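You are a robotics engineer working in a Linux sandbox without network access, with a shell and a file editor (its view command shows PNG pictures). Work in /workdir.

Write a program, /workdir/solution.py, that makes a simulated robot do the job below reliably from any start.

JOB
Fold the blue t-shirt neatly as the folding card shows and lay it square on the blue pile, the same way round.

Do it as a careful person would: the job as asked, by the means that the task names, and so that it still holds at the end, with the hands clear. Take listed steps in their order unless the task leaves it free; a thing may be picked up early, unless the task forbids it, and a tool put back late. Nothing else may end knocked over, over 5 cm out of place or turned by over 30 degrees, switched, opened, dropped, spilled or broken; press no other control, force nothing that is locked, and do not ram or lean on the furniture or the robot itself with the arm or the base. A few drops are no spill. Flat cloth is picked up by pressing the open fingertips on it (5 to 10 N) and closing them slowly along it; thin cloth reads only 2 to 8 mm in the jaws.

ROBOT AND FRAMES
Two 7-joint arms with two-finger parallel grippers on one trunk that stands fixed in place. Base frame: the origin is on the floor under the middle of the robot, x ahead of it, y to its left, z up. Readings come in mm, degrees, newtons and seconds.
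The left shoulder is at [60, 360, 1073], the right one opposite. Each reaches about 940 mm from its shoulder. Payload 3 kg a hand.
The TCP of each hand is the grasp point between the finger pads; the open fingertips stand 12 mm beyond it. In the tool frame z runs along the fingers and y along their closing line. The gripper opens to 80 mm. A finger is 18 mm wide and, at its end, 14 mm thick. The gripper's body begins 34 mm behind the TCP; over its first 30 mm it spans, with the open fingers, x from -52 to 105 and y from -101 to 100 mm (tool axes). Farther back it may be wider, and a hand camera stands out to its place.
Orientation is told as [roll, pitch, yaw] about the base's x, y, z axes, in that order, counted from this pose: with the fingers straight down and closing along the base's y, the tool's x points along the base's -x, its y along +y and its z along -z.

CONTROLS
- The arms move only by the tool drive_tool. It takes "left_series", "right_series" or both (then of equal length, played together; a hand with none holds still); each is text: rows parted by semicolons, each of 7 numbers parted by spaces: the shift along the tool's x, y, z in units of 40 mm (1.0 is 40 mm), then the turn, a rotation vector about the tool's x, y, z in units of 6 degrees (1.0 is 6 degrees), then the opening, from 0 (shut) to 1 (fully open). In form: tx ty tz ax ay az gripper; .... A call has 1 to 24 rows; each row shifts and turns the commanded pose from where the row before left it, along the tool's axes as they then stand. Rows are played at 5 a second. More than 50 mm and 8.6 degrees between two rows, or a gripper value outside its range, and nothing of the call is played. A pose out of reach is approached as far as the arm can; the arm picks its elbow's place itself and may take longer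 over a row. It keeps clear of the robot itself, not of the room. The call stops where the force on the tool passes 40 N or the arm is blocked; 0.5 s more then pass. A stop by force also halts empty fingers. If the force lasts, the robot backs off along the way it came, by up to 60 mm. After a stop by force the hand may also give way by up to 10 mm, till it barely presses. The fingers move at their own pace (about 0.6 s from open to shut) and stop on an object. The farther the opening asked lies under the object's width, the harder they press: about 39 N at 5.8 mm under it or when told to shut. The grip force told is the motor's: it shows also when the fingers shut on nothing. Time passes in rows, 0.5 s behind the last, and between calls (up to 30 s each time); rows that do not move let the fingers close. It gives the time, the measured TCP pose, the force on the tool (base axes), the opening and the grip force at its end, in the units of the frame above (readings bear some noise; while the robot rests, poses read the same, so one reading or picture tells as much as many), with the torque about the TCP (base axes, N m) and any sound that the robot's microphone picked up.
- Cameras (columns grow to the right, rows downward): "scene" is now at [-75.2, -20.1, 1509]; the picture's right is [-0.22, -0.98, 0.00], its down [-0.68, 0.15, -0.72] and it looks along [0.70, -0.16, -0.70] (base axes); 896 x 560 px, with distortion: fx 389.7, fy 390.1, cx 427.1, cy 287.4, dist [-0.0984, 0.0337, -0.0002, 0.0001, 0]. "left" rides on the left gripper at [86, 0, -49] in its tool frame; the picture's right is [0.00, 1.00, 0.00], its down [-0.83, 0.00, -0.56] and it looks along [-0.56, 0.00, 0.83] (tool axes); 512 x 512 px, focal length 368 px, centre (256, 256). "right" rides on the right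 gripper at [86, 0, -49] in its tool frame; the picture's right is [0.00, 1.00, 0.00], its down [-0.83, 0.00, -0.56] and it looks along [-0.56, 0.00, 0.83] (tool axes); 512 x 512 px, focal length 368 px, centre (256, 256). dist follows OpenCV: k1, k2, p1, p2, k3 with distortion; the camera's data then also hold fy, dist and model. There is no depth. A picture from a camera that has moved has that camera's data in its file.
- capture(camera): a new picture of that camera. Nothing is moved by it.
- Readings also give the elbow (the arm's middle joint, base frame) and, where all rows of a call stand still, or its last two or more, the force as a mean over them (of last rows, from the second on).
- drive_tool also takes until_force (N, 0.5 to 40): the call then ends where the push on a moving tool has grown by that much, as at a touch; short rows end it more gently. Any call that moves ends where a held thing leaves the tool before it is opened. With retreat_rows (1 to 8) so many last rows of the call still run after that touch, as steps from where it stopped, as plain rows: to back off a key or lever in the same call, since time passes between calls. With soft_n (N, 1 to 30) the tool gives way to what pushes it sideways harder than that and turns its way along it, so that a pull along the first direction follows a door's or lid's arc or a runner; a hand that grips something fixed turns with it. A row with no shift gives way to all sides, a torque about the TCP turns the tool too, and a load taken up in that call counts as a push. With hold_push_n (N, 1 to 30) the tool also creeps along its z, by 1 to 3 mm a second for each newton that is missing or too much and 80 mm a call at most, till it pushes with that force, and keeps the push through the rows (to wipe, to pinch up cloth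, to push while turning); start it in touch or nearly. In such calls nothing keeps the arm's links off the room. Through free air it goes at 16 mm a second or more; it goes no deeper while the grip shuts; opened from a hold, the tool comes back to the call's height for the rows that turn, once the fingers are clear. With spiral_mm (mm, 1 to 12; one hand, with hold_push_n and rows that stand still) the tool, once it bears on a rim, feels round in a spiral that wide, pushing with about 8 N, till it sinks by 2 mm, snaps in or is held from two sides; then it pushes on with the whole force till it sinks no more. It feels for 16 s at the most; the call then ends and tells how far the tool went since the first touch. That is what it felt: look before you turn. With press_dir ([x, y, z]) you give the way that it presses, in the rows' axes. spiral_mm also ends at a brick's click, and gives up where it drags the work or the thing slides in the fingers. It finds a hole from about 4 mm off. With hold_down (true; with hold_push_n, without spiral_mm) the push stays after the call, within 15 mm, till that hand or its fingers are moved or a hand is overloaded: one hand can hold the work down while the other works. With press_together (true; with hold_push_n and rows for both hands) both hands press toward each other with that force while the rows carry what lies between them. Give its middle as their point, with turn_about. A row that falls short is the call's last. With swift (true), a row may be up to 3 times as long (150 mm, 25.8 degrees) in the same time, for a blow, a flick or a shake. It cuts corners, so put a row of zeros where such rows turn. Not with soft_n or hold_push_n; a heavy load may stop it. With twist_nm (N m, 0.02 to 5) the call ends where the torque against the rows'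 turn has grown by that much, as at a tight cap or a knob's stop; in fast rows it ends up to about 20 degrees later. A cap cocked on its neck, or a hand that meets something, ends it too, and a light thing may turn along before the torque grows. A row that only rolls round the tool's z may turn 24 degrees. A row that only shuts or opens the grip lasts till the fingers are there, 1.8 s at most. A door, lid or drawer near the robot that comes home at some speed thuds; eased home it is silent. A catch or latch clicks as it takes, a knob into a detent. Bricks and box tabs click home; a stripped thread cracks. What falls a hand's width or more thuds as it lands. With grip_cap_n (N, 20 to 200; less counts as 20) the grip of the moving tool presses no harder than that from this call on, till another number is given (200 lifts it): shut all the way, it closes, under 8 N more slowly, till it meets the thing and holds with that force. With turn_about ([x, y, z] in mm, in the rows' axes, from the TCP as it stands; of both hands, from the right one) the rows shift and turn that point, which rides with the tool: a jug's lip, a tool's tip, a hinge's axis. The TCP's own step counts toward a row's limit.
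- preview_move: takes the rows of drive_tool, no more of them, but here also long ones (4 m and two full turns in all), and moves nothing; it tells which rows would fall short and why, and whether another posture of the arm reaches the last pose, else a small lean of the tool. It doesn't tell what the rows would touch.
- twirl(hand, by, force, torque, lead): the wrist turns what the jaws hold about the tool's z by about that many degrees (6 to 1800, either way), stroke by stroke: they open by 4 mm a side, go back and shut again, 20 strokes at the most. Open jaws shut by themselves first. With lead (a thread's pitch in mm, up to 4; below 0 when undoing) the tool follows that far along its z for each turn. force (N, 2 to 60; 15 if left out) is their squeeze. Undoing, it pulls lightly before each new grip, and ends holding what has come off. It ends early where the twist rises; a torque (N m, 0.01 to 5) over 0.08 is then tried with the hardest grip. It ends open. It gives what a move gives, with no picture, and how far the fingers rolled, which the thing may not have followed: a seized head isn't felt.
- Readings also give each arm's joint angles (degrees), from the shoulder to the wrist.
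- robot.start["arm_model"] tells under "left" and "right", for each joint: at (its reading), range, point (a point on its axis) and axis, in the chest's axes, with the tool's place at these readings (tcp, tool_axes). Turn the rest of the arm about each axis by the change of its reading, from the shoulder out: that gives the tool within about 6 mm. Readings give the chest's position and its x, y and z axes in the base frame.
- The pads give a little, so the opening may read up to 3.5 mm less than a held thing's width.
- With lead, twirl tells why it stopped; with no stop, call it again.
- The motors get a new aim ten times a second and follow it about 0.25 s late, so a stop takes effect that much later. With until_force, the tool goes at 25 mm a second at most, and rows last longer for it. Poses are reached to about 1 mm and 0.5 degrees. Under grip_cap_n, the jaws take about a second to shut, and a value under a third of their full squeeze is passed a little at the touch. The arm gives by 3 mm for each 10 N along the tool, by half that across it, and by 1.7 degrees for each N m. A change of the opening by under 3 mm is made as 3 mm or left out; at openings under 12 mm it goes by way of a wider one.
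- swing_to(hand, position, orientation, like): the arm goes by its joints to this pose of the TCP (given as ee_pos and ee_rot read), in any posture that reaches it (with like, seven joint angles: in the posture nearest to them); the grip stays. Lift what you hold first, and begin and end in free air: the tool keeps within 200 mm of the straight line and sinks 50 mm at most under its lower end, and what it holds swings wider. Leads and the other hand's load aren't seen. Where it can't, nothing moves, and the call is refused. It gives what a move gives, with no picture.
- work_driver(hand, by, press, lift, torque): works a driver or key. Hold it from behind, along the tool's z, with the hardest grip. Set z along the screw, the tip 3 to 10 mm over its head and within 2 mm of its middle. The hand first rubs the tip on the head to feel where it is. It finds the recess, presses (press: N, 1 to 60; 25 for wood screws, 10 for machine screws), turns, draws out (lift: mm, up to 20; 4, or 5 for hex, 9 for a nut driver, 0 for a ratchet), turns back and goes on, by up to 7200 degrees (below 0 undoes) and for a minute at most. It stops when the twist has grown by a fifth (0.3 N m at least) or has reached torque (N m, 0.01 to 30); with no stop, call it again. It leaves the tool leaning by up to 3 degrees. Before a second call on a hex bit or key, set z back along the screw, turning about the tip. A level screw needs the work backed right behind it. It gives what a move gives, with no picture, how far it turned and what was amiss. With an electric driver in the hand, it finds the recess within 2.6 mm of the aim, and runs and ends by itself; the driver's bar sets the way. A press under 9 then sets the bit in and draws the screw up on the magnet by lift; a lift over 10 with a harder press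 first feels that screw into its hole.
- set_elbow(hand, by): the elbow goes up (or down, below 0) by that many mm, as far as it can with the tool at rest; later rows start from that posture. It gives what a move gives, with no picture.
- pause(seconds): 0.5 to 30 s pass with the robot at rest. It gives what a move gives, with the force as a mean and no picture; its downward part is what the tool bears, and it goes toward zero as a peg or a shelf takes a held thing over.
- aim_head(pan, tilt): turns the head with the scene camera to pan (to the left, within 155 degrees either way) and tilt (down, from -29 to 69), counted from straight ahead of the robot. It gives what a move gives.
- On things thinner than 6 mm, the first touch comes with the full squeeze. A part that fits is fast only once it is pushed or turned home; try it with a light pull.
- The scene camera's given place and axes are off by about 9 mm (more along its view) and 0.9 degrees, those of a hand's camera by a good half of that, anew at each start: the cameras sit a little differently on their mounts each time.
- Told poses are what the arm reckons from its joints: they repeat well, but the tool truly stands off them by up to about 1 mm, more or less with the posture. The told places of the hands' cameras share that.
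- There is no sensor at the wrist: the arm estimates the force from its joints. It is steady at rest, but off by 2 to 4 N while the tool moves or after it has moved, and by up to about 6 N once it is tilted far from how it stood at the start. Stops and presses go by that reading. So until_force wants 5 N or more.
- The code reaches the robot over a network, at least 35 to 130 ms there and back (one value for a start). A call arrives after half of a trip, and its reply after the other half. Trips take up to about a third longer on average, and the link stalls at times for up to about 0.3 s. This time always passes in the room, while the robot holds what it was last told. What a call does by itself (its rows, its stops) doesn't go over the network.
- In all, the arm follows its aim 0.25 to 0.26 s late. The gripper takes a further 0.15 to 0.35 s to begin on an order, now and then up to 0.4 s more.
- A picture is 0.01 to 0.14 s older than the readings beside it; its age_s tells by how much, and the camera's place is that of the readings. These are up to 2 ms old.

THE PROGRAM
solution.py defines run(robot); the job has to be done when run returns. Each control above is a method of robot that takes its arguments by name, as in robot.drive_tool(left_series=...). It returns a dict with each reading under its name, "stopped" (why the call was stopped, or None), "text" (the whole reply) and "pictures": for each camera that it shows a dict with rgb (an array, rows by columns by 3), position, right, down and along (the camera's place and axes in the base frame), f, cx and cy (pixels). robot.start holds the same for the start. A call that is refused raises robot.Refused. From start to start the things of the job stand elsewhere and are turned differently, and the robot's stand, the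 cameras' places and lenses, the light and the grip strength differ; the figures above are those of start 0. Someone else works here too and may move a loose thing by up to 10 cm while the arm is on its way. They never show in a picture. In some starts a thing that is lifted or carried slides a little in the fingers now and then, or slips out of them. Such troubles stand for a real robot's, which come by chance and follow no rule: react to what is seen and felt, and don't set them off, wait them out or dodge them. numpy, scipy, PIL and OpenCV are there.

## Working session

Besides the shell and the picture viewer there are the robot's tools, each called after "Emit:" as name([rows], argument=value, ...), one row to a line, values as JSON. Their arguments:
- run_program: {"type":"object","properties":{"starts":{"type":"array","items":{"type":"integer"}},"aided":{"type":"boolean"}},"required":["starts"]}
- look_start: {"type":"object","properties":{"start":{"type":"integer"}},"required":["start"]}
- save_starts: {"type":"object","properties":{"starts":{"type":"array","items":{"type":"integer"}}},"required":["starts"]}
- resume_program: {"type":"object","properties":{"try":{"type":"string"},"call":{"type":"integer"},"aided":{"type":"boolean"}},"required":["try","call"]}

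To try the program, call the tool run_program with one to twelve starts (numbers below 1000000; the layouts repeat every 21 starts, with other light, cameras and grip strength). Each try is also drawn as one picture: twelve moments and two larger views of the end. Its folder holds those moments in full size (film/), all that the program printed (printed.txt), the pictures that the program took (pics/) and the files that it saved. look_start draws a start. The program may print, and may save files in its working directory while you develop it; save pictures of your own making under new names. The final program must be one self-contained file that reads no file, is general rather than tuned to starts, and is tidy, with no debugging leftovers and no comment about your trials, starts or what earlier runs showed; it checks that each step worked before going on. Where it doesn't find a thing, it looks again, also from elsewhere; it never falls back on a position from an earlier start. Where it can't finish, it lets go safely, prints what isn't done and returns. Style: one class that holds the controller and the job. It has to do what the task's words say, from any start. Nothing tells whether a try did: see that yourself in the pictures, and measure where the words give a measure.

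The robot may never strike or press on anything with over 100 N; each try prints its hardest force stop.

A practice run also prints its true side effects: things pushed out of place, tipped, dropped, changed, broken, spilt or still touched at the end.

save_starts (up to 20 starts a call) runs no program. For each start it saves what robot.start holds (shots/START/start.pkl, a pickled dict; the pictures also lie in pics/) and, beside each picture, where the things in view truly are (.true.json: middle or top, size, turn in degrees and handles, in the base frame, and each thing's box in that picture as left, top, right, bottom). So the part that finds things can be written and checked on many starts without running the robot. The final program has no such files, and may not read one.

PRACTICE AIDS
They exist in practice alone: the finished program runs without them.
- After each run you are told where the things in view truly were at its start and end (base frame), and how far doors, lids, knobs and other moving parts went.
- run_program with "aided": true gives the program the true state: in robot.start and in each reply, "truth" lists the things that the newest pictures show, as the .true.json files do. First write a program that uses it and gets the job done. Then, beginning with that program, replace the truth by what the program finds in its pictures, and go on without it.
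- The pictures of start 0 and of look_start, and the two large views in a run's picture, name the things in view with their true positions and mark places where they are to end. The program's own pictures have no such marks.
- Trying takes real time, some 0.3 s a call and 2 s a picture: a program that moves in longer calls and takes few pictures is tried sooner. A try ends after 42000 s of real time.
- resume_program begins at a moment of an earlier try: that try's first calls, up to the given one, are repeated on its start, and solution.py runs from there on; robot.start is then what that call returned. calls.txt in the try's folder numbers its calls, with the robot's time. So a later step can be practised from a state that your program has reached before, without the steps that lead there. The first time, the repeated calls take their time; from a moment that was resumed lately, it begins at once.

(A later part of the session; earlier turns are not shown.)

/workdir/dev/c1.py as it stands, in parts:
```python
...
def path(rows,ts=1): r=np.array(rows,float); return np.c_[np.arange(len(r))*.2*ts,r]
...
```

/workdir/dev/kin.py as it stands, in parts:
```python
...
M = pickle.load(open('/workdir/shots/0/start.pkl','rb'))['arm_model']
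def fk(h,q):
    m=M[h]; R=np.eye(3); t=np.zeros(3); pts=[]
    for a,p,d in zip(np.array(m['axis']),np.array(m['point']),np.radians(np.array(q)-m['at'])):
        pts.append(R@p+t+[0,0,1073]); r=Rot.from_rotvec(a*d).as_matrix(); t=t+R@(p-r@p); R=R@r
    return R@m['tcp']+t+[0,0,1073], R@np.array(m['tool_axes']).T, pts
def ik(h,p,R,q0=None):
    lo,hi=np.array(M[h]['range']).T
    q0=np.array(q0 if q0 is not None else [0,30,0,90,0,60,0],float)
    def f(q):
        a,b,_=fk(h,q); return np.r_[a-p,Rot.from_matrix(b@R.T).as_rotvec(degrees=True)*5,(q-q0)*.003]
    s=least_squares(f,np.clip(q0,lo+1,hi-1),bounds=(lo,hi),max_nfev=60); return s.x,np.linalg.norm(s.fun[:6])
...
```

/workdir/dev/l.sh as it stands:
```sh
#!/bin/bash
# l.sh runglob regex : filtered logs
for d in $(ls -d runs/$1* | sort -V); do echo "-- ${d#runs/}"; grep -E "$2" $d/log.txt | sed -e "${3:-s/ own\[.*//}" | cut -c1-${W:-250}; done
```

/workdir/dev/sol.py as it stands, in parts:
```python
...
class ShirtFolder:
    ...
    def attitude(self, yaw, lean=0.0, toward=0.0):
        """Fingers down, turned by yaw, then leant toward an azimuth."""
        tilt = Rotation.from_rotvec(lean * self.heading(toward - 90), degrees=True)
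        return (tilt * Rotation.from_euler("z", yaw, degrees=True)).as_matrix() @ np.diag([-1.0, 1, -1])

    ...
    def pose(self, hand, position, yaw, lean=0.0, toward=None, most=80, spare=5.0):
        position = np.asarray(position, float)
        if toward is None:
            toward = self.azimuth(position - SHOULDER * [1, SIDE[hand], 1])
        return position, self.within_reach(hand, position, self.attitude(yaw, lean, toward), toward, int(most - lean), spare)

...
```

View /workdir/start0/pics/000_scene.png

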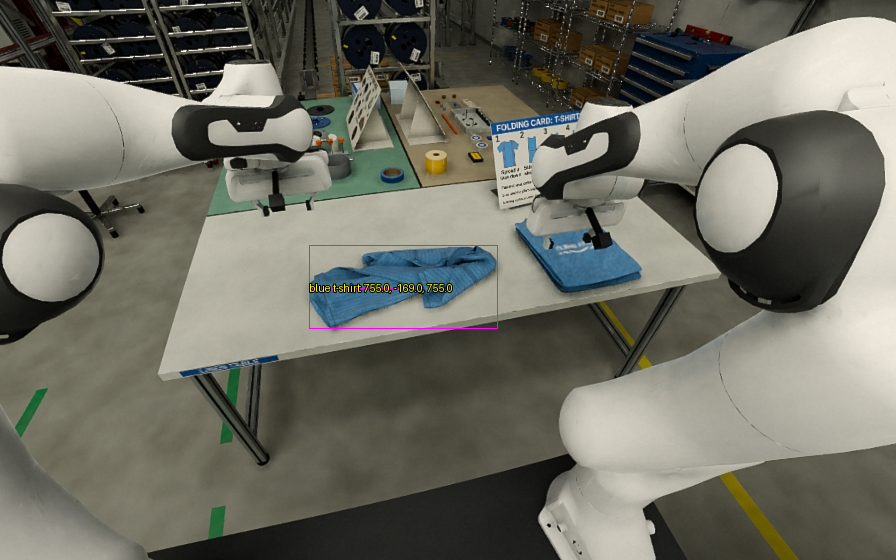

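View /workdir/pics/a.jpg

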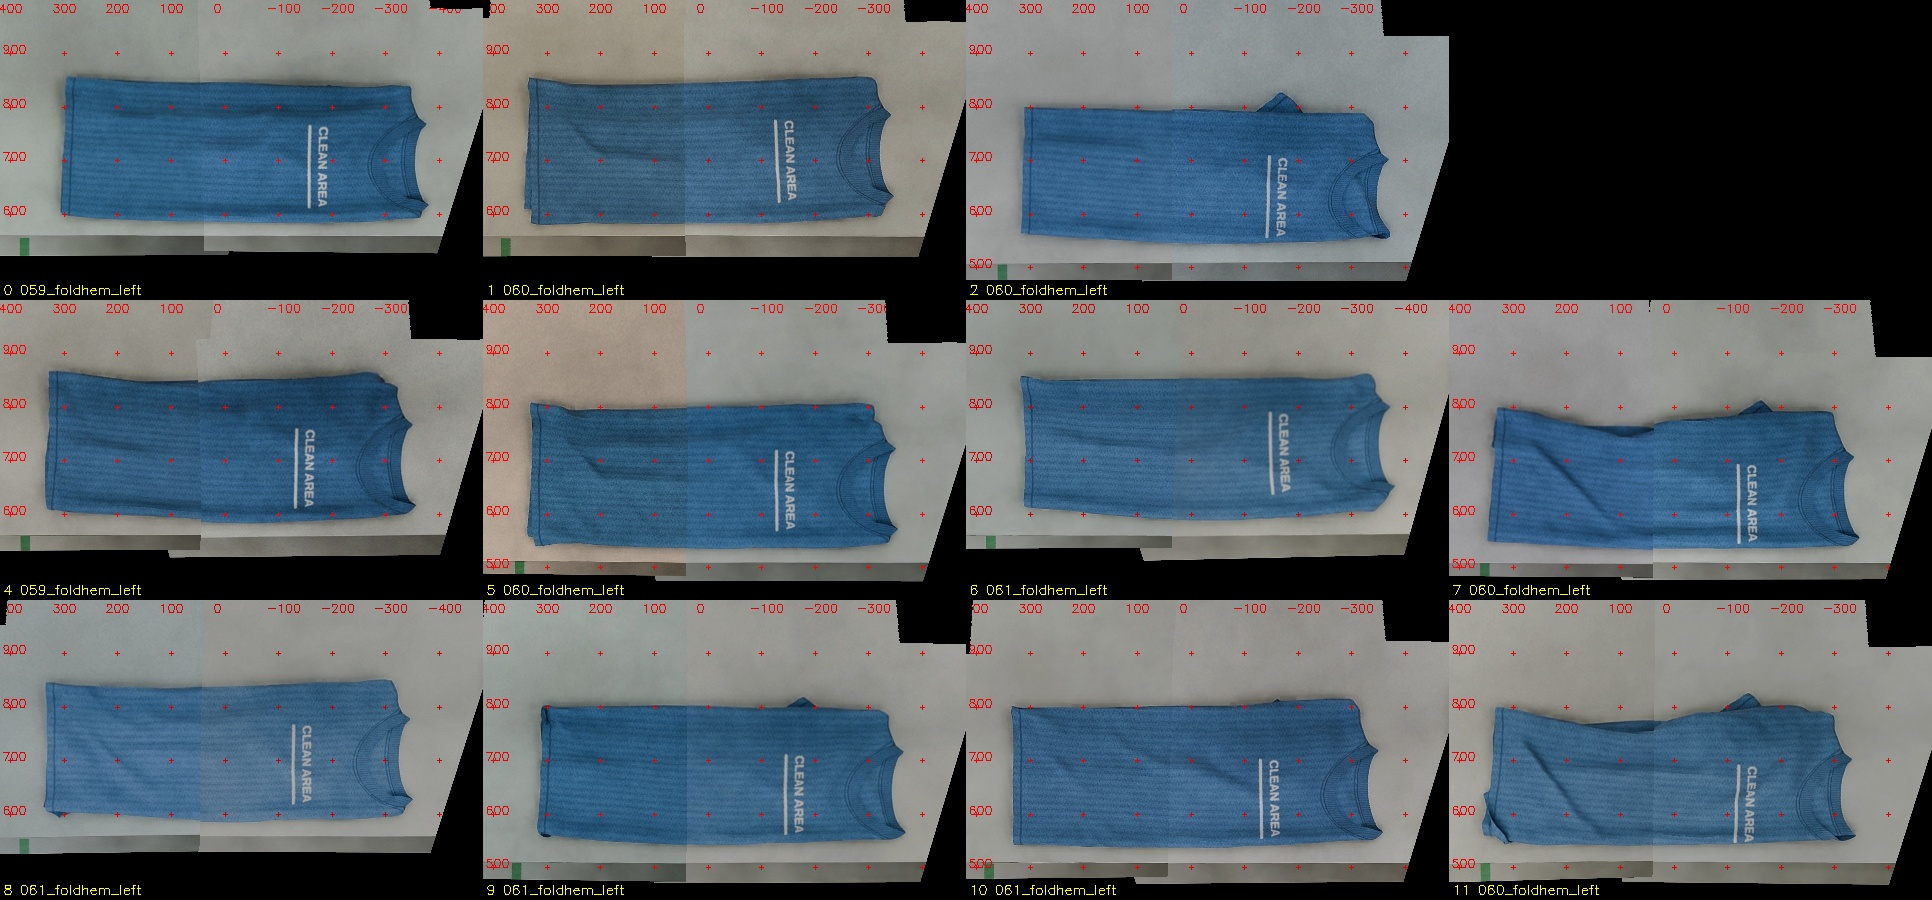

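View /workdir/pics/b.jpg

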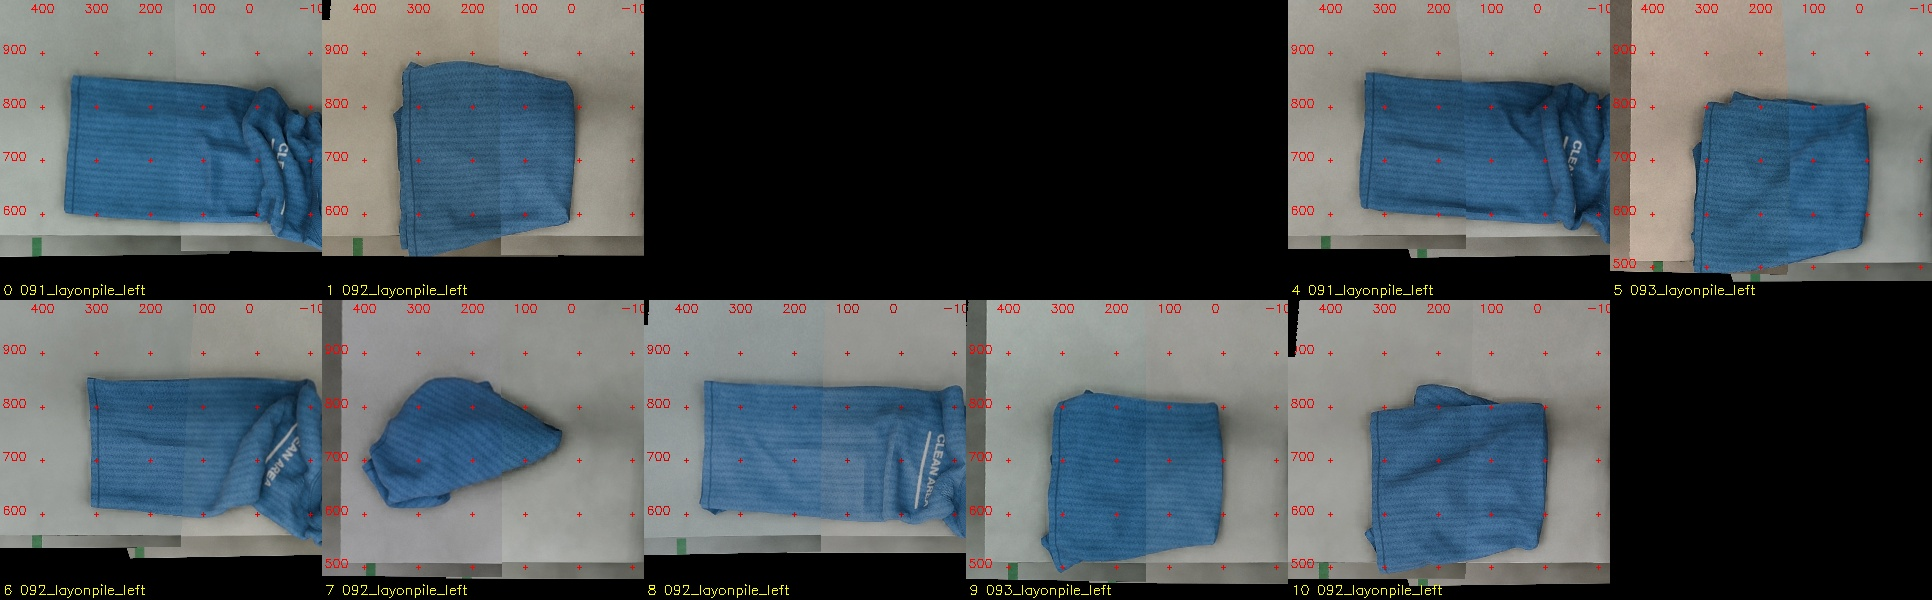

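View /workdir/pics/c.jpg

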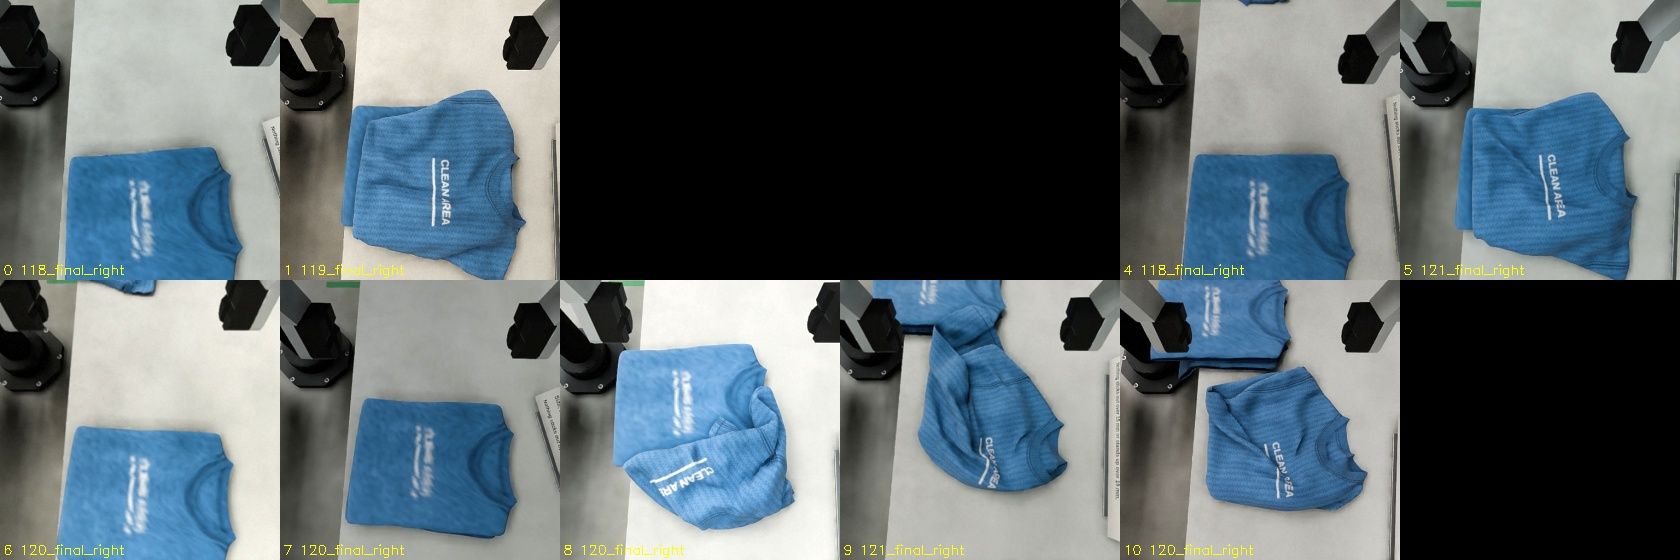

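```bash
cd /workdir; for s in 1 5 9 10; do echo "-- $s"; sed -n '/== fold_far_side/,$p' runs/025_start$s/log.txt | grep -v "^   found\|over\|pressed" | sed -e 's/ own\[.*//' | cut -c1-190; done; cat dev/kin.py
```

```text
-- 1
58 == fold_far_side t68.7 L[860,321,878] w23.8 R[859,-331,876] w23.6 J[-3,65,13,45,-13,70,-84][-2,64,9,47,-8,69,-85]
61 viewed t71.2 L[669,232,1117] w80.0 R[670,-151,1117] w80.0 J[7,17,5,88,1,83,12][18,22,1,81,2,85,18]
68 pinched t82.1 L[826,26,759] w3.6 R[598,25,759] w4.8 J[15,77,20,46,-37,44,-140][61,48,-25,112,-11,3,58] F6,8 @02:54
70 lifted t86.2 L[824,366,1133] w3.2 R[595,365,1130] w4.4 J[-29,49,45,51,-6,82,-179][56,51,-4,52,-6,30,59] F[-3,-3,-2][1,0,-6]
72 laid t89.6 L[822,40,773] w3.2 R[592,39,772] w4.2 J[10,74,25,51,-31,46,-146][61,46,-25,112,-14,6,61]
73 == fold_hem t92.0 L[823,0,889] w24.4 R[594,-1,887] w24.4 J[14,68,26,46,-28,57,-146][62,28,-28,122,-17,13,55]
84 dragged t107.3 L[501,449,1099] w24.4 R[632,-258,787] w79.0 J[-33,-19,20,134,7,65,-97][-4,34,14,119,-16,29,-24]
89 == fetch_pile t110.5 L[501,449,1098] w24.4 R[616,-195,1112] w80.0 J[-33,-19,20,134,7,65,-97][0,10,25,101,-24,81,-59]
93 viewed t114.3 L[670,290,1118] w80.0 R[669,-1,1120] w80.0 J[6,16,1,90,1,83,6][18,38,19,56,-7,94,34]
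100 pinched t125.7 L[848,37,760] w1.8 R[590,39,759] w4.0 J[18,87,19,28,-33,50,-146][46,45,-12,108,-51,10,89] F5,6 @03:04
102 lifted t128.4 L[843,88,1118] w1.8 R[581,88,1116] w4.0 J[-4,50,40,53,-18,62,-158][26,10,16,109,-18,33,54] F[-2,-2,-2][2,0,-4]
104 carried t133.2 L[640,-133,1175] w1.8 R[634,-395,1177] w3.6 J[17,27,33,78,-28,56,-36][1,-10,-6,122,15,46,-103]
106 laid t137.8 L[508,-130,809] w1.8 R[503,-395,812] w3.6 J[20,46,30,99,-31,43,-25][6,15,-9,147,9,18,-100]
107 == lay_on_pile t140.8 L[470,-130,924] w23.8 R[462,-394,926] w24.4 J[15,31,39,106,-24,51,-26][6,-10,-12,155,-3,35,-92]
116 dragged t154.7 L[499,450,1098] w23.8 R[772,-672,795] w80.0 J[-27,-19,14,134,5,64,-96][-23,64,-1,58,1,57,-70]
   SHORT call 117 {'right': ([772.0, -672.0, 895.0], [768.0, -674.0, 878.0])} 
117 == return_pile t155.4 L[500,448,1098] w23.8 R[768,-674,878] w80.0 J[-27,-19,14,134,5,64,-96][-23,55,-1,62,1,63,-69]
121 == final t159.6 L[500,449,1098] w23.8 R[490,-674,937] w80.0 J[-27,-19,14,134,5,64,-96][-30,5,-6,140,45,20,-76]
pile (array([ 769.6, -675. ]), 0.0, 353.0, 282.0) top 778.1 edge 560.5 table 740.4 mount {'left': array([ 3.6, -1.7, -3.8,  0.1,  0.4,  0.2]), 'right': array([ 2. ,  0.4, -1.1, -0.4, -0.3, -
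-- 5
58 == fold_far_side t77.4 L[810,321,878] w23.8 R[811,-311,877] w24.2 J[-5,50,11,72,-10,59,-82][0,50,6,72,-5,59,-84]
61 viewed t79.3 L[621,229,1118] w80.0 R[621,-151,1117] w80.0 J[10,8,3,100,1,80,12][21,12,-2,94,3,81,19]
68 pinched t92.9 L[782,19,757] w8.3 R[552,18,760] w7.2 J[15,76,22,46,-27,59,-145][66,45,-29,120,-20,0,69] F5,8 @02:58
70 lifted t97.1 L[780,365,1133] w8.2 R[550,366,1132] w6.7 J[-32,40,41,63,1,84,-179][58,48,-2,52,-8,44,61] F[2,0,0][3,1,-1]
72 laid t100.6 L[781,40,775] w8.2 R[548,40,775] w6.6 J[13,72,21,51,-23,60,-148][67,43,-28,119,-21,4,70]
73 == fold_hem t107.2 L[779,0,888] w24.2 R[548,-1,889] w23.5 J[17,65,22,46,-22,70,-147][68,24,-32,128,-25,12,64]
84 dragged t124.6 L[500,451,1096] w24.2 R[598,-256,788] w79.4 J[-24,-18,11,134,4,64,-95][-8,30,17,126,-19,26,-20]
89 == fetch_pile t127.7 L[501,451,1096] w24.2 R[580,-194,1114] w80.0 J[-24,-18,11,134,4,64,-95][-6,4,31,108,-22,80,-58]
94 viewed t132.5 L[620,291,1118] w79.7 R[619,0,1122] w80.0 J[-11,6,18,103,-1,79,7][31,25,0,75,4,87,31]
101 pinched t144.5 L[788,23,761] w7.7 R[541,30,764] w2.1 J[12,77,29,46,-35,59,-143][66,43,-28,120,-29,2,77] F6,5 @03:10
103 lifted t147.4 L[787,77,1117] w7.4 R[535,76,1119] w2.1 J[-4,48,44,52,-20,78,-153][51,2,-8,119,-15,30,54] F[1,1,1][1,1,0]
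105 carried t150.9 L[597,-141,1175] w6.7 R[602,-394,1177] w1.9 J[12,23,41,86,-31,56,-29][39,-21,-41,128,-4,44,-92]
107 laid t154.6 L[469,-143,811] w6.7 R[474,-397,812] w1.9 J[17,46,37,103,-39,43,-15][48,18,-46,150,41,21,-126]
108 == lay_on_pile t158.1 L[430,-144,925] w23.7 R[434,-397,926] w24.0 J[11,32,46,109,-29,51,-17][48,-25,-59,158,-32,41,-74]
118 dragged t173.2 L[500,450,1098] w23.7 R[710,-703,796] w80.0 J[-34,-20,21,134,8,64,-98][-15,56,-17,76,20,51,-83]
   SHORT call 119 {'right': ([710.0, -703.0, 896.0], [706.0, -705.0, 879.0])} 
119 == return_pile t174.0 L[502,448,1098] w23.7 R[706,-705,879] w79.8 J[-34,-20,21,134,8,64,-98][-14,47,-19,79,16,57,-82]
123 == final t177.5 L[500,449,1097] w23.7 R[426,-706,934] w79.8 J[-34,-20,21,134,8,64,-98][-10,2,-33,144,49,24,-87]
pile (array([ 708.1, -705.8]), 1.3478872776031494, 354.03142354912166, 283.43919723729687) top 779.7 edge 511.5 table 740.4 mount {'left': array([ 0.3,  0.2, 12.6,  0.5,  0.7, -0.5]), 'right
-- 9
59 == fold_far_side t76.4 L[809,321,878] w24.0 R[808,-328,878] w24.2 J[-1,50,6,72,-5,59,-85][-2,49,6,73,-5,58,-85]
62 viewed t79.0 L[620,231,1117] w79.7 R[619,-150,1118] w79.9 J[16,8,-3,100,2,80,12][21,12,-1,95,3,81,19]
69 pinched t92.7 L[786,3,757] w8.9 R[559,4,759] w7.7 J[18,75,17,48,-24,53,-144][66,45,-29,122,-13,-2,62] F6,6 @02:59
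71 lifted t97.2 L[787,362,1133] w8.6 R[556,365,1130] w7.0 J[-28,41,35,59,4,86,-180][59,48,-4,53,-6,42,60] F[0,0,-2][0,-1,-1]
73 laid t101.3 L[786,42,771] w8.4 R[555,40,772] w7.0 J[14,71,18,52,-20,57,-149][67,44,-28,118,-17,4,66]
74 == fold_hem t104.6 L[786,0,886] w23.5 R[556,0,887] w24.0 J[18,67,19,42,-18,70,-148][69,25,-33,127,-21,12,60]
85 dragged t125.3 L[501,448,1099] w23.5 R[599,-256,788] w79.0 J[-19,-18,7,134,2,64,-93][-8,31,17,126,-20,26,-21]
90 == fetch_pile t129.1 L[501,449,1099] w23.5 R[581,-194,1112] w79.9 J[-19,-18,7,134,2,64,-93][-6,4,31,108,-22,80,-58]
94 viewed t132.9 L[619,288,1116] w79.9 R[620,-1,1118] w79.9 J[-14,7,23,102,-2,80,9][31,26,0,75,4,87,31]
101 pinched t145.6 L[791,29,762] w7.2 R[556,32,763] w4.8 J[9,77,34,48,-43,59,-141][66,45,-28,118,-22,2,70] F6,5 @03:09
103 lifted t148.5 L[792,81,1117] w7.2 R[551,81,1117] w4.6 J[-7,51,50,52,-25,78,-152][53,5,-11,115,-13,31,53] F[0,0,-1][1,1,-1]
105 carried t152.1 L[598,-150,1177] w6.7 R[602,-392,1178] w4.3 J[10,26,45,82,-35,58,-27][37,-21,-39,128,-3,45,-92]
107 laid t156.2 L[468,-153,813] w6.5 R[470,-395,813] w4.1 J[16,48,40,101,-41,46,-14][46,17,-44,151,38,20,-124]
108 == lay_on_pile t164.2 L[427,-152,926] w23.5 R[430,-395,927] w24.0 J[9,35,50,107,-32,53,-15][45,-25,-56,158,-31,41,-74]
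118 dragged t180.8 L[501,452,1097] w23.5 R[746,-750,764] w79.7 J[-40,-20,26,134,10,65,-100][-22,73,-16,48,18,60,-80]
119 == return_pile t181.6 L[502,450,1097] w23.5 R[744,-751,854] w79.9 J[-40,-20,26,134,10,65,-100][-21,62,-16,54,16,66,-80]
123 == final t185.1 L[501,451,1098] w23.5 R[465,-747,935] w79.9 J[-40,-20,26,134,10,65,-100][-21,10,-24,133,50,28,-86]
pile (array([ 746.9, -747.7]), 1.8476102352142334, 352.59079133037244, 282.14356387328337) top 779.3 edge 510.0 table 739.8 mount {'left': array([ 1.3,  0.6, -0.1,  0.3,  0.3, -0.6]), 'right
-- 10
58 == fold_far_side t70.4 L[810,321,881] w23.8 R[809,-319,878] w23.8 J[-3,50,9,72,-8,59,-83][10,50,-11,73,9,58,-91]
62 viewed t74.5 L[619,230,1120] w79.9 R[618,-150,1117] w79.9 J[12,8,1,100,1,80,12][18,12,2,95,2,81,19]
69 pinched t85.4 L[787,14,758] w8.4 R[557,15,758] w6.2 J[16,76,21,45,-27,57,-145][53,42,-16,118,-20,7,61] F6,7 @02:54
71 lifted t89.5 L[783,364,1133] w7.8 R[552,364,1132] w5.7 J[-30,41,39,60,2,85,-178][50,47,10,53,-12,43,61] F[-2,1,-3][1,2,-2]
73 laid t93.1 L[781,40,772] w7.6 R[552,39,774] w5.4 J[14,71,20,51,-22,59,-148][52,40,-13,116,-25,11,66]
74 == fold_hem t100.6 L[783,1,885] w23.5 R[552,-1,888] w24.3 J[18,68,21,41,-20,72,-148][48,21,-12,125,-24,20,59]
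84 dragged t114.8 L[502,449,1102] w23.5 R[597,-258,787] w78.3 J[-22,-18,10,133,3,65,-94][30,31,-18,126,21,26,-48]
89 == fetch_pile t118.4 L[502,449,1102] w23.5 R[580,-194,1113] w79.7 J[-22,-18,10,133,3,65,-94][43,4,-19,108,-19,79,-61]
93 viewed t122.3 L[621,288,1122] w79.9 R[618,-1,1121] w79.7 J[-8,6,16,102,-1,80,8][49,27,-23,75,14,88,25]
100 pinched t134.7 L[792,29,761] w8.4 R[546,40,759] w7.0 J[12,77,28,45,-34,59,-144][67,45,-24,116,12,8,40] F7,6 @03:08
102 lifted t137.5 L[790,85,1115] w7.8 R[544,85,1117] w6.5 J[-4,49,43,51,-19,79,-153][68,7,-26,112,-1,39,44] F[-1,0,-2][0,2,-2]
104 carried t141.1 L[596,-149,1173] w7.3 R[604,-396,1176] w6.2 J[13,24,40,84,-32,56,-28][55,-28,-55,127,-17,46,-83]
106 laid t144.8 L[463,-153,809] w7.3 R[471,-402,811] w6.5 J[19,46,36,102,-38,43,-15][124,-17,-137,151,-36,20,-72]
107 == lay_on_pile t147.5 L[423,-153,922] w24.0 R[432,-402,926] w23.5 J[14,32,45,109,-28,50,-16][121,25,-122,158,34,41,-122]
117 dragged t164.4 L[501,450,1097] w24.0 R[709,-656,765] w79.7 J[-32,-19,19,134,7,64,-97][-12,55,-16,83,19,44,-80]
118 == return_pile t165.2 L[502,449,1097] w24.0 R[708,-657,858] w79.9 J[-32,-19,19,134,7,64,-97][-10,45,-18,86,16,52,-78]
122 == final t168.8 L[501,450,1096] w24.0 R[425,-656,935] w79.9 J[-32,-19,19,134,7,64,-97][11,-7,-50,152,40,17,-76]
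pile (array([ 706.3, -656.5]), 0.9793196320533752, 353.6320978819198, 283.18085175107626) top 777.2 edge 510.0 table 740.4 mount {'left': array([4. , 3.5, 0.4, 0.3, 0.1, 0.7]), 'right': arra
import numpy as np, pickle
from scipy.spatial.transform import Rotation as Rot
from scipy.optimize import least_squares
from base import rot, V, rpy
M = pickle.load(open('/workdir/shots/0/start.pkl','rb'))['arm_model']
def fk(h,q):
    m=M[h]; R=np.eye(3); t=np.zeros(3); pts=[]
    for a,p,d in zip(np.array(m['axis']),np.array(m['point']),np.radians(np.array(q)-m['at'])):
        pts.append(R@p+t+[0,0,1073]); r=Rot.from_rotvec(a*d).as_matrix(); t=t+R@(p-r@p); R=R@r
    return R@m['tcp']+t+[0,0,1073], R@np.array(m['tool_axes']).T, pts
def ik(h,p,R,q0=None):
    lo,hi=np.array(M[h]['range']).T
    q0=np.array(q0 if q0 is not None else [0,30,0,90,0,60,0],float)
    def f(q):
        a,b,_=fk(h,q); return np.r_[a-p,Rot.from_matrix(b@R.T).as_rotvec(degrees=True)*5,(q-q0)*.003]
    s=least_squares(f,np.clip(q0,lo+1,hi-1),bounds=(lo,hi),max_nfev=60); return s.x,np.linalg.norm(s.fun[:6])
if __name__=='__main__':
    for pit in (15,0,-15,-30,-45,-60,-75,-90):
        x=700
        while ik('right',V(x,-360,752),rot(0,pit,0))[1]<1: x+=10
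        print(pit,x-10,ik('right',V(x-10,-360,752),rot(0,pit,0))[0].round())
```

```bash
cd /workdir; cat > dev/k2.py <<'E'
import sys; sys.path.insert(0,'/workdir/dev')
from kin import *
from sol import ShirtFolder
F=ShirtFolder.__new__(ShirtFolder)
print(M['right']['range'])
for x,y in ((570,20),(620,20),(570,100),(570,200)):
  for lean in (27,35,42):
    for q0 in ([40,35,0,115,-40,20,80],[66,45,-29,120,-20,0,69]):
      q,e=ik('right',np.array([x,y,760.]),F.attitude(0,lean,0),q0)
      print(x,y,lean,q.round(),round(e,1),[fk('right',q)[2][i].round() for i in (3,5,6)])
for x,y in ((755,20),(805,20)):
    for q0 in ([15,76,22,46,-27,59,-145],[30,60,0,70,0,60,-150]):
      q,e=ik('left',np.array([x,y,760.]),F.pose('left',(x,y,760),-180,0,0)[1],q0)
      print(x,y,q.round(),round(e,1),[fk('left',q)[2][i].round() for i in (3,5,6)])
E
python dev/k2.py; cat runs/024_start*/log.txt | grep -v "^ *$" | cut -c1-220 | head -40
```

```text
[[-164.0, 164.0], [-99.0, 99.0], [-164.0, 164.0], [6.0, 174.0], [-164.0, 164.0], [-33.0, 179.0], [-209.0, 119.0]]
570 20 27 [ 50.  43. -16. 113. -54.   7.  92.] 0.0 [array([ 253., -167., 1252.]), array([479., -68., 946.]), array([525.,  20., 849.])]
570 20 27 [ 63.  46. -27. 117. -20.   1.  67.] 0.0 [array([ 218., -130., 1242.]), array([445., -61., 929.]), array([525.,  20., 849.])]
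570 20 35 [ 70.  50. -38. 113. -59.  -2. 108.] 0.0 [array([ 205., -112., 1228.]), array([474., -64., 945.]), array([513.,  20., 842.])]
570 20 35 [ 76.  52. -39. 119. -17.  -6.  73.] 0.0 [array([ 179.,  -91., 1215.]), array([430., -64., 915.]), array([513.,  20., 842.])]
570 20 42 [ 86.  61. -51. 119. -33. -12.  97.] 0.0 [array([ 145.,  -64., 1181.]), array([439., -67., 921.]), array([503.,  20., 834.])]
570 20 42 [ 86.  61. -49. 120. -19. -12.  84.] 0.0 [array([ 143.,  -63., 1181.]), array([424., -67., 907.]), array([503.,  20., 834.])]
620 20 27 [ 42.  46. -11. 105. -48.  10.  83.] 0.0 [array([ 281., -180., 1233.]), array([516., -67., 939.]), array([575.,  20., 849.])]
620 20 27 [ 55.  48. -22. 109. -19.   5.  62.] 0.0 [array([ 250., -143., 1226.]), array([489., -58., 926.]), array([575.,  20., 849.])]
620 20 35 [ 58.  50. -29. 106. -57.   2. 101.] 0.0 [array([ 248., -137., 1219.]), array([515., -66., 939.]), array([563.,  20., 842.])]
620 20 35 [ 67.  54. -35. 111. -19.  -3.  70.] 0.0 [array([ 218., -106., 1205.]), array([477., -63., 912.]), array([563.,  20., 842.])]
620 20 42 [ 75.  61. -47. 108. -49.  -8. 107.] 0.0 [array([ 197.,  -84., 1180.]), array([501., -64., 931.]), array([553.,  20., 834.])]
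620 20 42 [ 77.  61. -44. 112. -13.  -9.  74.] 0.0 [array([ 184.,  -75., 1174.]), array([463., -64., 897.]), array([553.,  20., 834.])]
570 100 27 [ 49.  47.  -9. 102. -48.  17.  89.] 0.0 [array([ 257., -150., 1228.]), array([474.,  12., 944.]), array([525., 100., 849.])]
570 100 27 [ 65.  50. -24. 105. -17.  11.  68.] 0.0 [array([ 213., -111., 1218.]), array([447.,  18., 930.]), array([525., 100., 849.])]
570 100 35 [ 60.  49. -20. 102. -58.  12. 105.] 0.0 [array([ 230., -124., 1221.]), array([470.,  15., 942.]), array([513., 100., 842.])]
570 100 35 [ 76.  55. -35. 107. -18.   4.  76.] 0.0 [array([ 178.,  -83., 1199.]), array([434.,  14., 918.]), array([513., 100., 842.])]
570 100 42 [ 72.  54. -34. 102. -63.   8. 118.] 0.0 [array([ 194.,  -93., 1204.]), array([462.,  22., 941.]), array([503., 100., 834.])]
570 100 42 [ 86.  62. -45. 108. -15.  -1.  82.] 0.0 [array([ 142.,  -59., 1171.]), array([422.,  13., 906.]), array([503., 100., 834.])]
570 200 27 [ 51.  57.  -2.  82. -41.  29.  84.] 0.0 [array([ 258., -122., 1176.]), array([468., 113., 940.]), array([525., 200., 849.])]
570 200 27 [ 66.  59. -20.  84. -13.  24.  69.] 0.0 [array([ 214.,  -88., 1169.]), array([448., 118., 930.]), array([525., 200., 849.])]
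570 200 35 [ 57.  57. -10.  84. -49.  26.  96.] 0.0 [array([ 240., -108., 1176.]), array([459., 112., 935.]), array([513., 200., 842.])]
570 200 35 [ 73.  62. -29.  87. -17.  18.  78.] 0.0 [array([ 188.,  -72., 1160.]), array([436., 114., 919.]), array([513., 200., 842.])]
570 200 42 [ 58.  58. -11.  83. -63.  27. 109.] 0.0 [array([ 236., -104., 1174.]), array([453., 117., 933.]), array([503., 200., 834.])]
570 200 42 [ 80.  65. -37.  88. -19.  15.  86.] 0.0 [array([ 163.,  -59., 1145.]), array([427., 112., 910.]), array([503., 200., 834.])]
755 20 [  13.   70.   24.   57.  -26.   58. -144.] 0.0 [array([ 368.,  256., 1109.]), array([684.,  72., 967.]), array([755.,  20., 860.])]
755 20 [  26.   67.   -0.   58.    0.   55. -154.] 0.0 [array([ 350.,  218., 1119.]), array([676.,  59., 967.]), array([755.,  20., 860.])]
805 20 [  15.   74.   19.   50.  -31.   48. -141.] 0.0 [array([ 366.,  247., 1084.]), array([691.,  75., 946.]), array([782.,  20., 857.])]
805 20 [  27.   72.   -4.   52.   -3.   44. -151.] 0.0 [array([ 352.,  215., 1091.]), array([683.,  62., 944.]), array([782.,  20., 857.])]
{'joints': 1, 'near_lean': 25, 'apart': {'left': 25, 'right': 14}}
5 lifted t14.9 L[849,385,1136] w80.2 R[590,385,1135] w80.2 J[-14,42,11,52,20,75,-193][51,54,8,50,-41,24,86] own[[814,105,755],[786,92,742],[859,-56,771],[624,-208,751]] neck[786,-319,747] o0.32 top796 @02:11
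6 laid t18.5 L[850,64,824] w80.2 R[590,64,825] w80.2 J[20,68,1,52,5,43,-164][36,37,1,109,-48,16,82] own[[814,105,755],[786,92,742],[859,-56,771],[624,-208,751]] neck[786,-319,747] o0.32 top796 @02:11
11 lifted t32.0 L[835,385,1135] w80.2 R[589,385,1135] w80.2 J[-14,42,12,52,18,79,-191][54,53,2,50,-34,23,83] own[[814,105,755],[786,92,742],[859,-56,771],[624,-208,751]] neck[786,-319,747] o0.32 top796 @02:12
12 laid t34.9 L[835,60,824] w80.2 R[591,61,825] w80.2 J[19,68,2,51,3,49,-162][40,37,-4,110,-42,14,77] own[[814,105,755],[786,92,742],[859,-56,771],[624,-208,751]] neck[786,-319,747] o0.32 top796 @02:12
{'joints': 1, 'near_lean': 25, 'apart': {'left': 35, 'right': 14}}
5 lifted t15.0 L[850,383,1135] w80.0 R[590,384,1135] w80.0 J[-17,45,13,51,28,77,-198][54,53,0,51,-33,22,82] own[[829,80,755],[800,69,742],[863,-84,771],[617,-219,751]] neck[770,-341,747] o0.32 top796 @02:11
6 laid t18.9 L[851,62,825] w80.0 R[590,62,825] w80.0 J[21,68,-2,51,8,44,-165][43,37,-6,110,-39,13,76] own[[829,80,755],[800,69,742],[863,-84,771],[617,-219,751]] neck[770,-341,747] o0.32 top796 @02:11
11 lifted t32.8 L[835,385,1135] w80.0 R[590,386,1134] w80.0 J[-14,43,7,52,32,81,-196][58,54,-7,51,-24,21,79] own[[829,80,755],[800,69,742],[863,-84,771],[617,-219,751]] neck[770,-341,747] o0.32 top796 @02:12
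12 laid t35.6 L[835,60,825] w80.0 R[590,60,825] w80.0 J[23,68,-5,51,11,50,-165][50,38,-13,112,-28,10,67] own[[829,80,755],[800,69,742],[863,-84,771],[617,-219,751]] neck[770,-341,747] o0.32 top796 @02:12
{'joints': 1, 'near_lean': 25, 'apart': {'left': 45, 'right': 14}}
6 lifted t16.7 L[850,385,1135] w80.1 R[591,385,1135] w80.1 J[-16,47,7,49,42,81,-204][51,54,7,49,-40,24,85] own[[732,64,755],[703,53,742],[770,-99,771],[528,-241,751]] neck[685,-358,747] o0.32 top796 @02:11
7 laid t20.2 L[850,61,825] w80.1 R[590,64,825] w80.1 J[25,69,-9,51,18,44,-168][34,37,2,109,-50,16,82] own[[732,64,755],[703,53,742],[770,-99,771],[528,-241,751]] neck[685,-358,747] o0.32 top796 @02:11
13 lifted t33.5 L[835,387,1136] w80.1 R[590,386,1136] w80.1 J[-16,45,6,51,42,84,-201][53,54,4,49,-36,24,83] own[[732,64,755],[703,53,742],[770,-99,771],[528,-241,751]] neck[685,-358,747] o0.32 top796 @02:12
14 laid t36.3 L[837,63,826] w80.1 R[590,62,825] w80.1 J[27,68,-12,51,19,50,-168][41,37,-4,110,-43,14,78] own[[732,64,755],[703,53,742],[770,-99,771],[528,-241,751]] neck[685,-358,747] o0.32 top796 @02:12
{'joints': 1, 'near_lean': 25, 'apart': {'left': 25, 'right': 32}}
5 lifted t14.5 L[850,384,1136] w80.0 R[589,385,1135] w80.0 J[-18,43,18,53,14,74,-191][49,53,11,52,-20,21,65] own[[853,82,755],[824,71,742],[888,-82,771],[644,-219,751]] neck[799,-340,747] o0.32 top796 @02:11
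6 laid t18.3 L[850,62,826] w80.0 R[590,64,825] w80.0 J[17,68,6,52,-1,42,-162][46,38,-10,111,-34,12,72] own[[853,82,755],[824,71,742],[888,-82,771],[644,-219,751]] neck[799,-340,747] o0.32 top796 @02:11
11 lifted t32.1 L[836,384,1135] w80.0 R[590,386,1135] w80.0 J[-18,43,19,53,13,78,-189][54,53,1,51,-6,20,60] own[[853,82,755],[824,71,742],[888,-82,771],[644,-219,751]] neck[799,-340,747] o0.32 top796 @02:12
12 laid t35.7 L[835,60,825] w80.0 R[590,64,825] w80.0 J[17,68,7,51,-3,49,-160][56,39,-18,112,-16,9,59] own[[853,82,755],[824,71,742],[888,-82,771],[644,-219,751]] neck[799,-340,747] o0.32 top796 @02:12
{'joints': 1, 'near_lean': 25, 'apart': {'left': 35, 'right': 32}}
6 lifted t19.2 L[850,385,1136] w80.0 R[591,385,1134] w80.0 J[-38,56,61,52,-12,74,-184][47,54,13,51,-22,21,66] own[[781,108,755],[754,93,742],[840,-49,771],[618,-220,751]] neck[788,-317,747] o0.32 top796 @02:11
7 laid t22.7 L[850,62,827] w80.0 R[590,64,824] w80.0 J[3,73,34,50,-35,47,-150][44,38,-7,110,-37,13,74] own[[781,108,755],[754,93,742],[840,-49,771],[618,-220,751]] neck[788,-317,747] o0.32 top796 @02:11
13 lifted t39.6 L[835,384,1134] w80.0 R[591,386,1134] w80.0 J[-13,44,6,51,32,82,-197][53,54,3,51,-9,20,60] own[[781,108,755],[754,93,742],[840,-49,771],[618,-220,751]] neck[788,-317,747] o0.32 top796 @02:12
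14 laid t43.4 L[834,63,823] w80.0 R[592,63,825] w80.0 J[23,67,-5,52,11,50,-165][54,38,-17,112,-19,10,61] own[[781,108,755],[754,93,742],[840,-49,771],[618,-220,751]] neck[788,-317,747] o0.32 top796 @02:12
{'joints': 1, 'near_lean': 25, 'apart': {'left': 45, 'right': 32}}
5 lifted t15.3 L[850,385,1136] w80.0 R[590,386,1136] w80.0 J[-21,47,17,50,35,79,-202][54,53,1,52,-6,20,59] own[[774,31,755],[746,18,742],[821,-130,771],[587,-285,751]] neck[749,-394,747] o0.32 top796 @02:11
6 laid t18.1 L[850,63,825] w80.0 R[589,62,826] w80.0 J[21,68,-2,52,9,43,-165][56,38,-19,113,-16,9,59] own[[774,31,755],[746,18,742],[821,-130,771],[587,-285,751]] neck[749,-394,747] o0.32 top796 @02:11
12 lifted t32.5 L[835,386,1135] w80.0 R[590,385,1135] w80.0 J[-20,46,14,51,36,83,-199][49,53,9,51,-18,20,65] own[[774,31,755],[746,18,742],[821,-130,771],[587,-285,751]] neck[749,-394,747] o0.32 top796 @02:12
13 laid t35.6 L[835,62,825] w80.0 R[589,62,825] w80.0 J[22,67,-4,52,10,49,-164][47,38,-11,111,-32,12,71] own[[774,31,755],[746,18,742],[821,-130,771],[587,-285,751]] neck[749,-394,747] o0.32 top796 @02:12
```

```bash
cd /workdir; python dev/m.py 025 foldhem@0 8 back,lag,stretch,fling; python dev/m.py 025 foldfarside@0 6 rise,span,fling; W=200 dev/l.sh 025 'peeled|stretched|dragged back' 's/ J\[[^F]*F/ F/; s/ J\[.*//; s/ own.*//' | head -48
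```

```text
  0 50 30 1 0 y -377..307(684)   36..295(259)  29..287(258)  26..285(259)  25..279(254)  30..280(250) tips 44 214
  1 50 30 1 0 y -342..343(685)   22..292(271)  24..280(256)  24..286(261)  28..292(265)  34..296(261) tips 58 234
  2 30 30 1 1 y -370..318(688)   53..290(237)  44..287(243)  37..286(249)  39..296(257)  46..279(233) tips 46 200
  4 70 0 1 0 y -353..336(689)   48..306(259)  38..288(250)  26..290(265)  30..296(267)  36..302(266) tips 44 212
  5 70 0 1 1 y -351..338(689)   30..294(264)  30..284(253)  26..290(265)  26..294(268)  30..296(267) tips 48 218
  6 50 30 1 0 y -377..319(696)   52..292(241)  38..290(253)  28..292(264)  34..294(260)  46..298(253) tips 74 244
  7 50 30 0 0 y -343..348(691)   40..290(250)  32..259(227)  29..267(238)  29..298(269)  32..284(252) tips 37 200
  8 30 30 1 1 y -348..339(687)   38..286(249)  40..280(240)  28..280(252)  34..288(254)  36..294(257) tips 58 226
  9 30 0 1 0 y -366..319(685)   51..293(242)  39..292(253)  34..292(258)  39..298(259)  44..285(241) tips 49 214
 10 70 0 1 0 y -355..336(691)   35..289(254)  31..289(258)  30..292(262)  35..302(267)  42..306(264) tips 46 213
 11 70 0 0 1 y -337..359(696)   45..289(244)  34..261(227)  33..265(232)  37..293(256)  42..282(240) tips 44 196
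  0 0 539 0 y -366..309(675)   15..294(279)  21..369(348)  28..319(291)  29..298(269)  29..286(257) tips 82 251
  1 -60 539 0 y -362..316(678)   12..276(264)  14..348(334)  26..314(288)  28..294(267)  24..284(259) tips 76 252
  2 0 550 1 y -364..311(675)   73..272(199)  74..424(350)  78..430(352)  78..496(418)  69..428(359) tips 129 292
  3 -60 550 0 y -440..-167(273)   44..132( 88) -18..280(298)  -6..306(312)  52..294(241)  52..280(228) tips 110 272
  4 0 539 0 y -357..313(670)   12..294(281)  14..346(332)  20..302(282)  22..280(258)  18..272(254) tips 74 242
  5 -60 539 1 y -356..304(660)   60..272(212)  68..392(324)  80..432(352)  86..484(398)  94..418(325) tips 150 310
  6 0 550 0 y -367..308(675)   22..234(212)  24..370(347)  26..304(278)  26..278(253)  22..272(250) tips 64 236
  7 -60 550 0 y -367..308(675)   78..287(209)  75..429(354)  81..375(294)  84..343(259)  77..338(261) tips 136 304
  8 0 539 1 y -361..310(671)   10..162(152)  18..322(304)  26..376(350)  30..428(398)  26..360(333) tips 74 246
  9 -60 539 0 y -373..307(680)   70..276(206)  70..417(347)  82..375(293)  83..350(267)  82..337(255) tips 133 305
 10 0 550 0 y -362..309(671)   66..264(198)  68..427(359)  77..368(291)  80..339(259)  77..339(262) tips 136 307
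 11 -60 550 1 y -360..317(677)   66..323(257)  65..366(301)  72..424(352)  79..494(415)  76..396(320) tips 136 302
-- 025_start0
51 peeled t63.8 L[870,322,1267] w3.8 R[871,-286,1267] w3.4 F[1,1,-5][1,0,-2]
52 stretched t65.9 L[869,345,1266] w3.8 R[870,-311,1268] w3.4 F[0,-3,-5][1,4,0]
54 dragged back t69.3 L[526,320,987] w3.4 R[495,-331,989] w3.0
-- 025_start1
52 peeled t57.4 L[871,321,1266] w5.0 R[871,-290,1265] w3.6 F[0,-5,1][0,1,-3]
53 stretched t59.4 L[871,344,1267] w5.0 R[871,-312,1265] w3.6 F[1,-9,0][0,4,-4]
55 dragged back t62.8 L[527,320,988] w4.8 R[495,-332,987] w3.6
-- 025_start2
52 peeled t59.2 L[868,318,1266] w4.2 R[869,-287,1269] w3.3 F[3,0,-4][0,0,-2]
53 stretched t61.3 L[868,342,1267] w4.2 R[869,-312,1269] w3.3 F[3,-3,-4][2,4,-3]
55 dragged back t64.8 L[493,318,987] w3.9 R[464,-330,988] w3.3
-- 025_start3
   SHORT call 51 {'left': ([870.0, 320.0, 1270.0], [861.0, 285.0, 1257.0]), 'right': ([870.0, 180.0, 1270.0], [853.0, 113.0, 1248.0])} right hand out of reach, approached as far as the arm can: row 18
52 peeled t65.7 L[861,285,1257] w0.0 R[853,113,1248] w0.0 F[1,0,0][-4,0,-1]
-- 025_start4
51 peeled t59.5 L[870,322,1267] w3.8 R[872,-278,1265] w3.2 F[-1,1,-2][-1,0,-5]
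52 stretched t61.6 L[869,345,1267] w3.8 R[871,-302,1266] w3.2 F[-2,-1,0][1,2,-2]
54 dragged back t65.0 L[506,320,987] w3.8 R[506,-321,988] w3.2
-- 025_start5
52 peeled t66.0 L[872,320,1266] w4.0 R[871,-267,1266] w4.2 F[-1,-1,0][2,1,-2]
53 stretched t68.0 L[872,345,1266] w4.0 R[871,-292,1266] w4.2 F[1,-3,1][1,4,0]
55 dragged back t71.6 L[458,319,988] w3.8 R[457,-312,988] w4.2
-- 025_start6
53 peeled t61.4 L[871,320,1268] w3.8 R[869,-287,1268] w3.8 F[-2,0,-1][-3,0,2]
54 stretched t63.4 L[872,344,1268] w3.8 R[870,-312,1267] w3.8 F[1,-4,-1][-2,3,2]
56 dragged back t66.8 L[528,320,988] w3.8 R[497,-330,988] w3.8
-- 025_start7
53 peeled t61.5 L[870,321,1266] w4.2 R[869,-285,1267] w3.6 F[-2,-2,-1][-2,5,1]
55 dragged back t66.0 L[475,322,987] w4.1 R[445,-286,988] w3.5
-- 025_start8
53 peeled t57.1 L[869,321,1267] w3.6 R[868,-279,1269] w3.6 F[-2,2,-1][-2,0,-1]
54 stretched t59.1 L[870,346,1266] w3.6 R[868,-304,1268] w3.6 F[0,-2,-1][-2,1,0]
56 dragged back t62.5 L[543,320,987] w3.4 R[512,-324,988] w3.6
-- 025_start9
53 peeled t65.4 L[872,321,1268] w4.3 R[871,-285,1268] w3.4 F[0,0,-2][0,0,0]
54 stretched t67.6 L[872,344,1266] w4.3 R[872,-309,1267] w3.4 F[1,-4,-1][1,4,1]
56 dragged back t71.0 L[497,320,988] w4.1 R[496,-327,988] w3.4
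-- 025_start10
52 peeled t58.6 L[874,321,1264] w4.1 R[870,-274,1266] w3.8 F[0,0,-3][1,5,-3]
53 stretched t60.7 L[874,346,1264] w4.1 R[870,-299,1267] w3.8 F[0,-1,-1][1,6,-3]
55 dragged back t64.3 L[456,320,990] w3.8 R[455,-320,987] w3.8
-- 025_start11
53 peeled t61.6 L[873,321,1266] w3.8 R[870,-284,1267] w3.0 F[3,-1,-1][2,1,1]
55 dragged back t65.4 L[456,319,992] w3.8 R[457,-285,988] w3.0
```

```bash
cd /workdir; python dev/s.py '025_start1,025_start5,025_start9' 'peeled,draggedback,057_laid,058_laid,lifted@0,lifted@1,carried' 7 250
```

```text
(no output)
```

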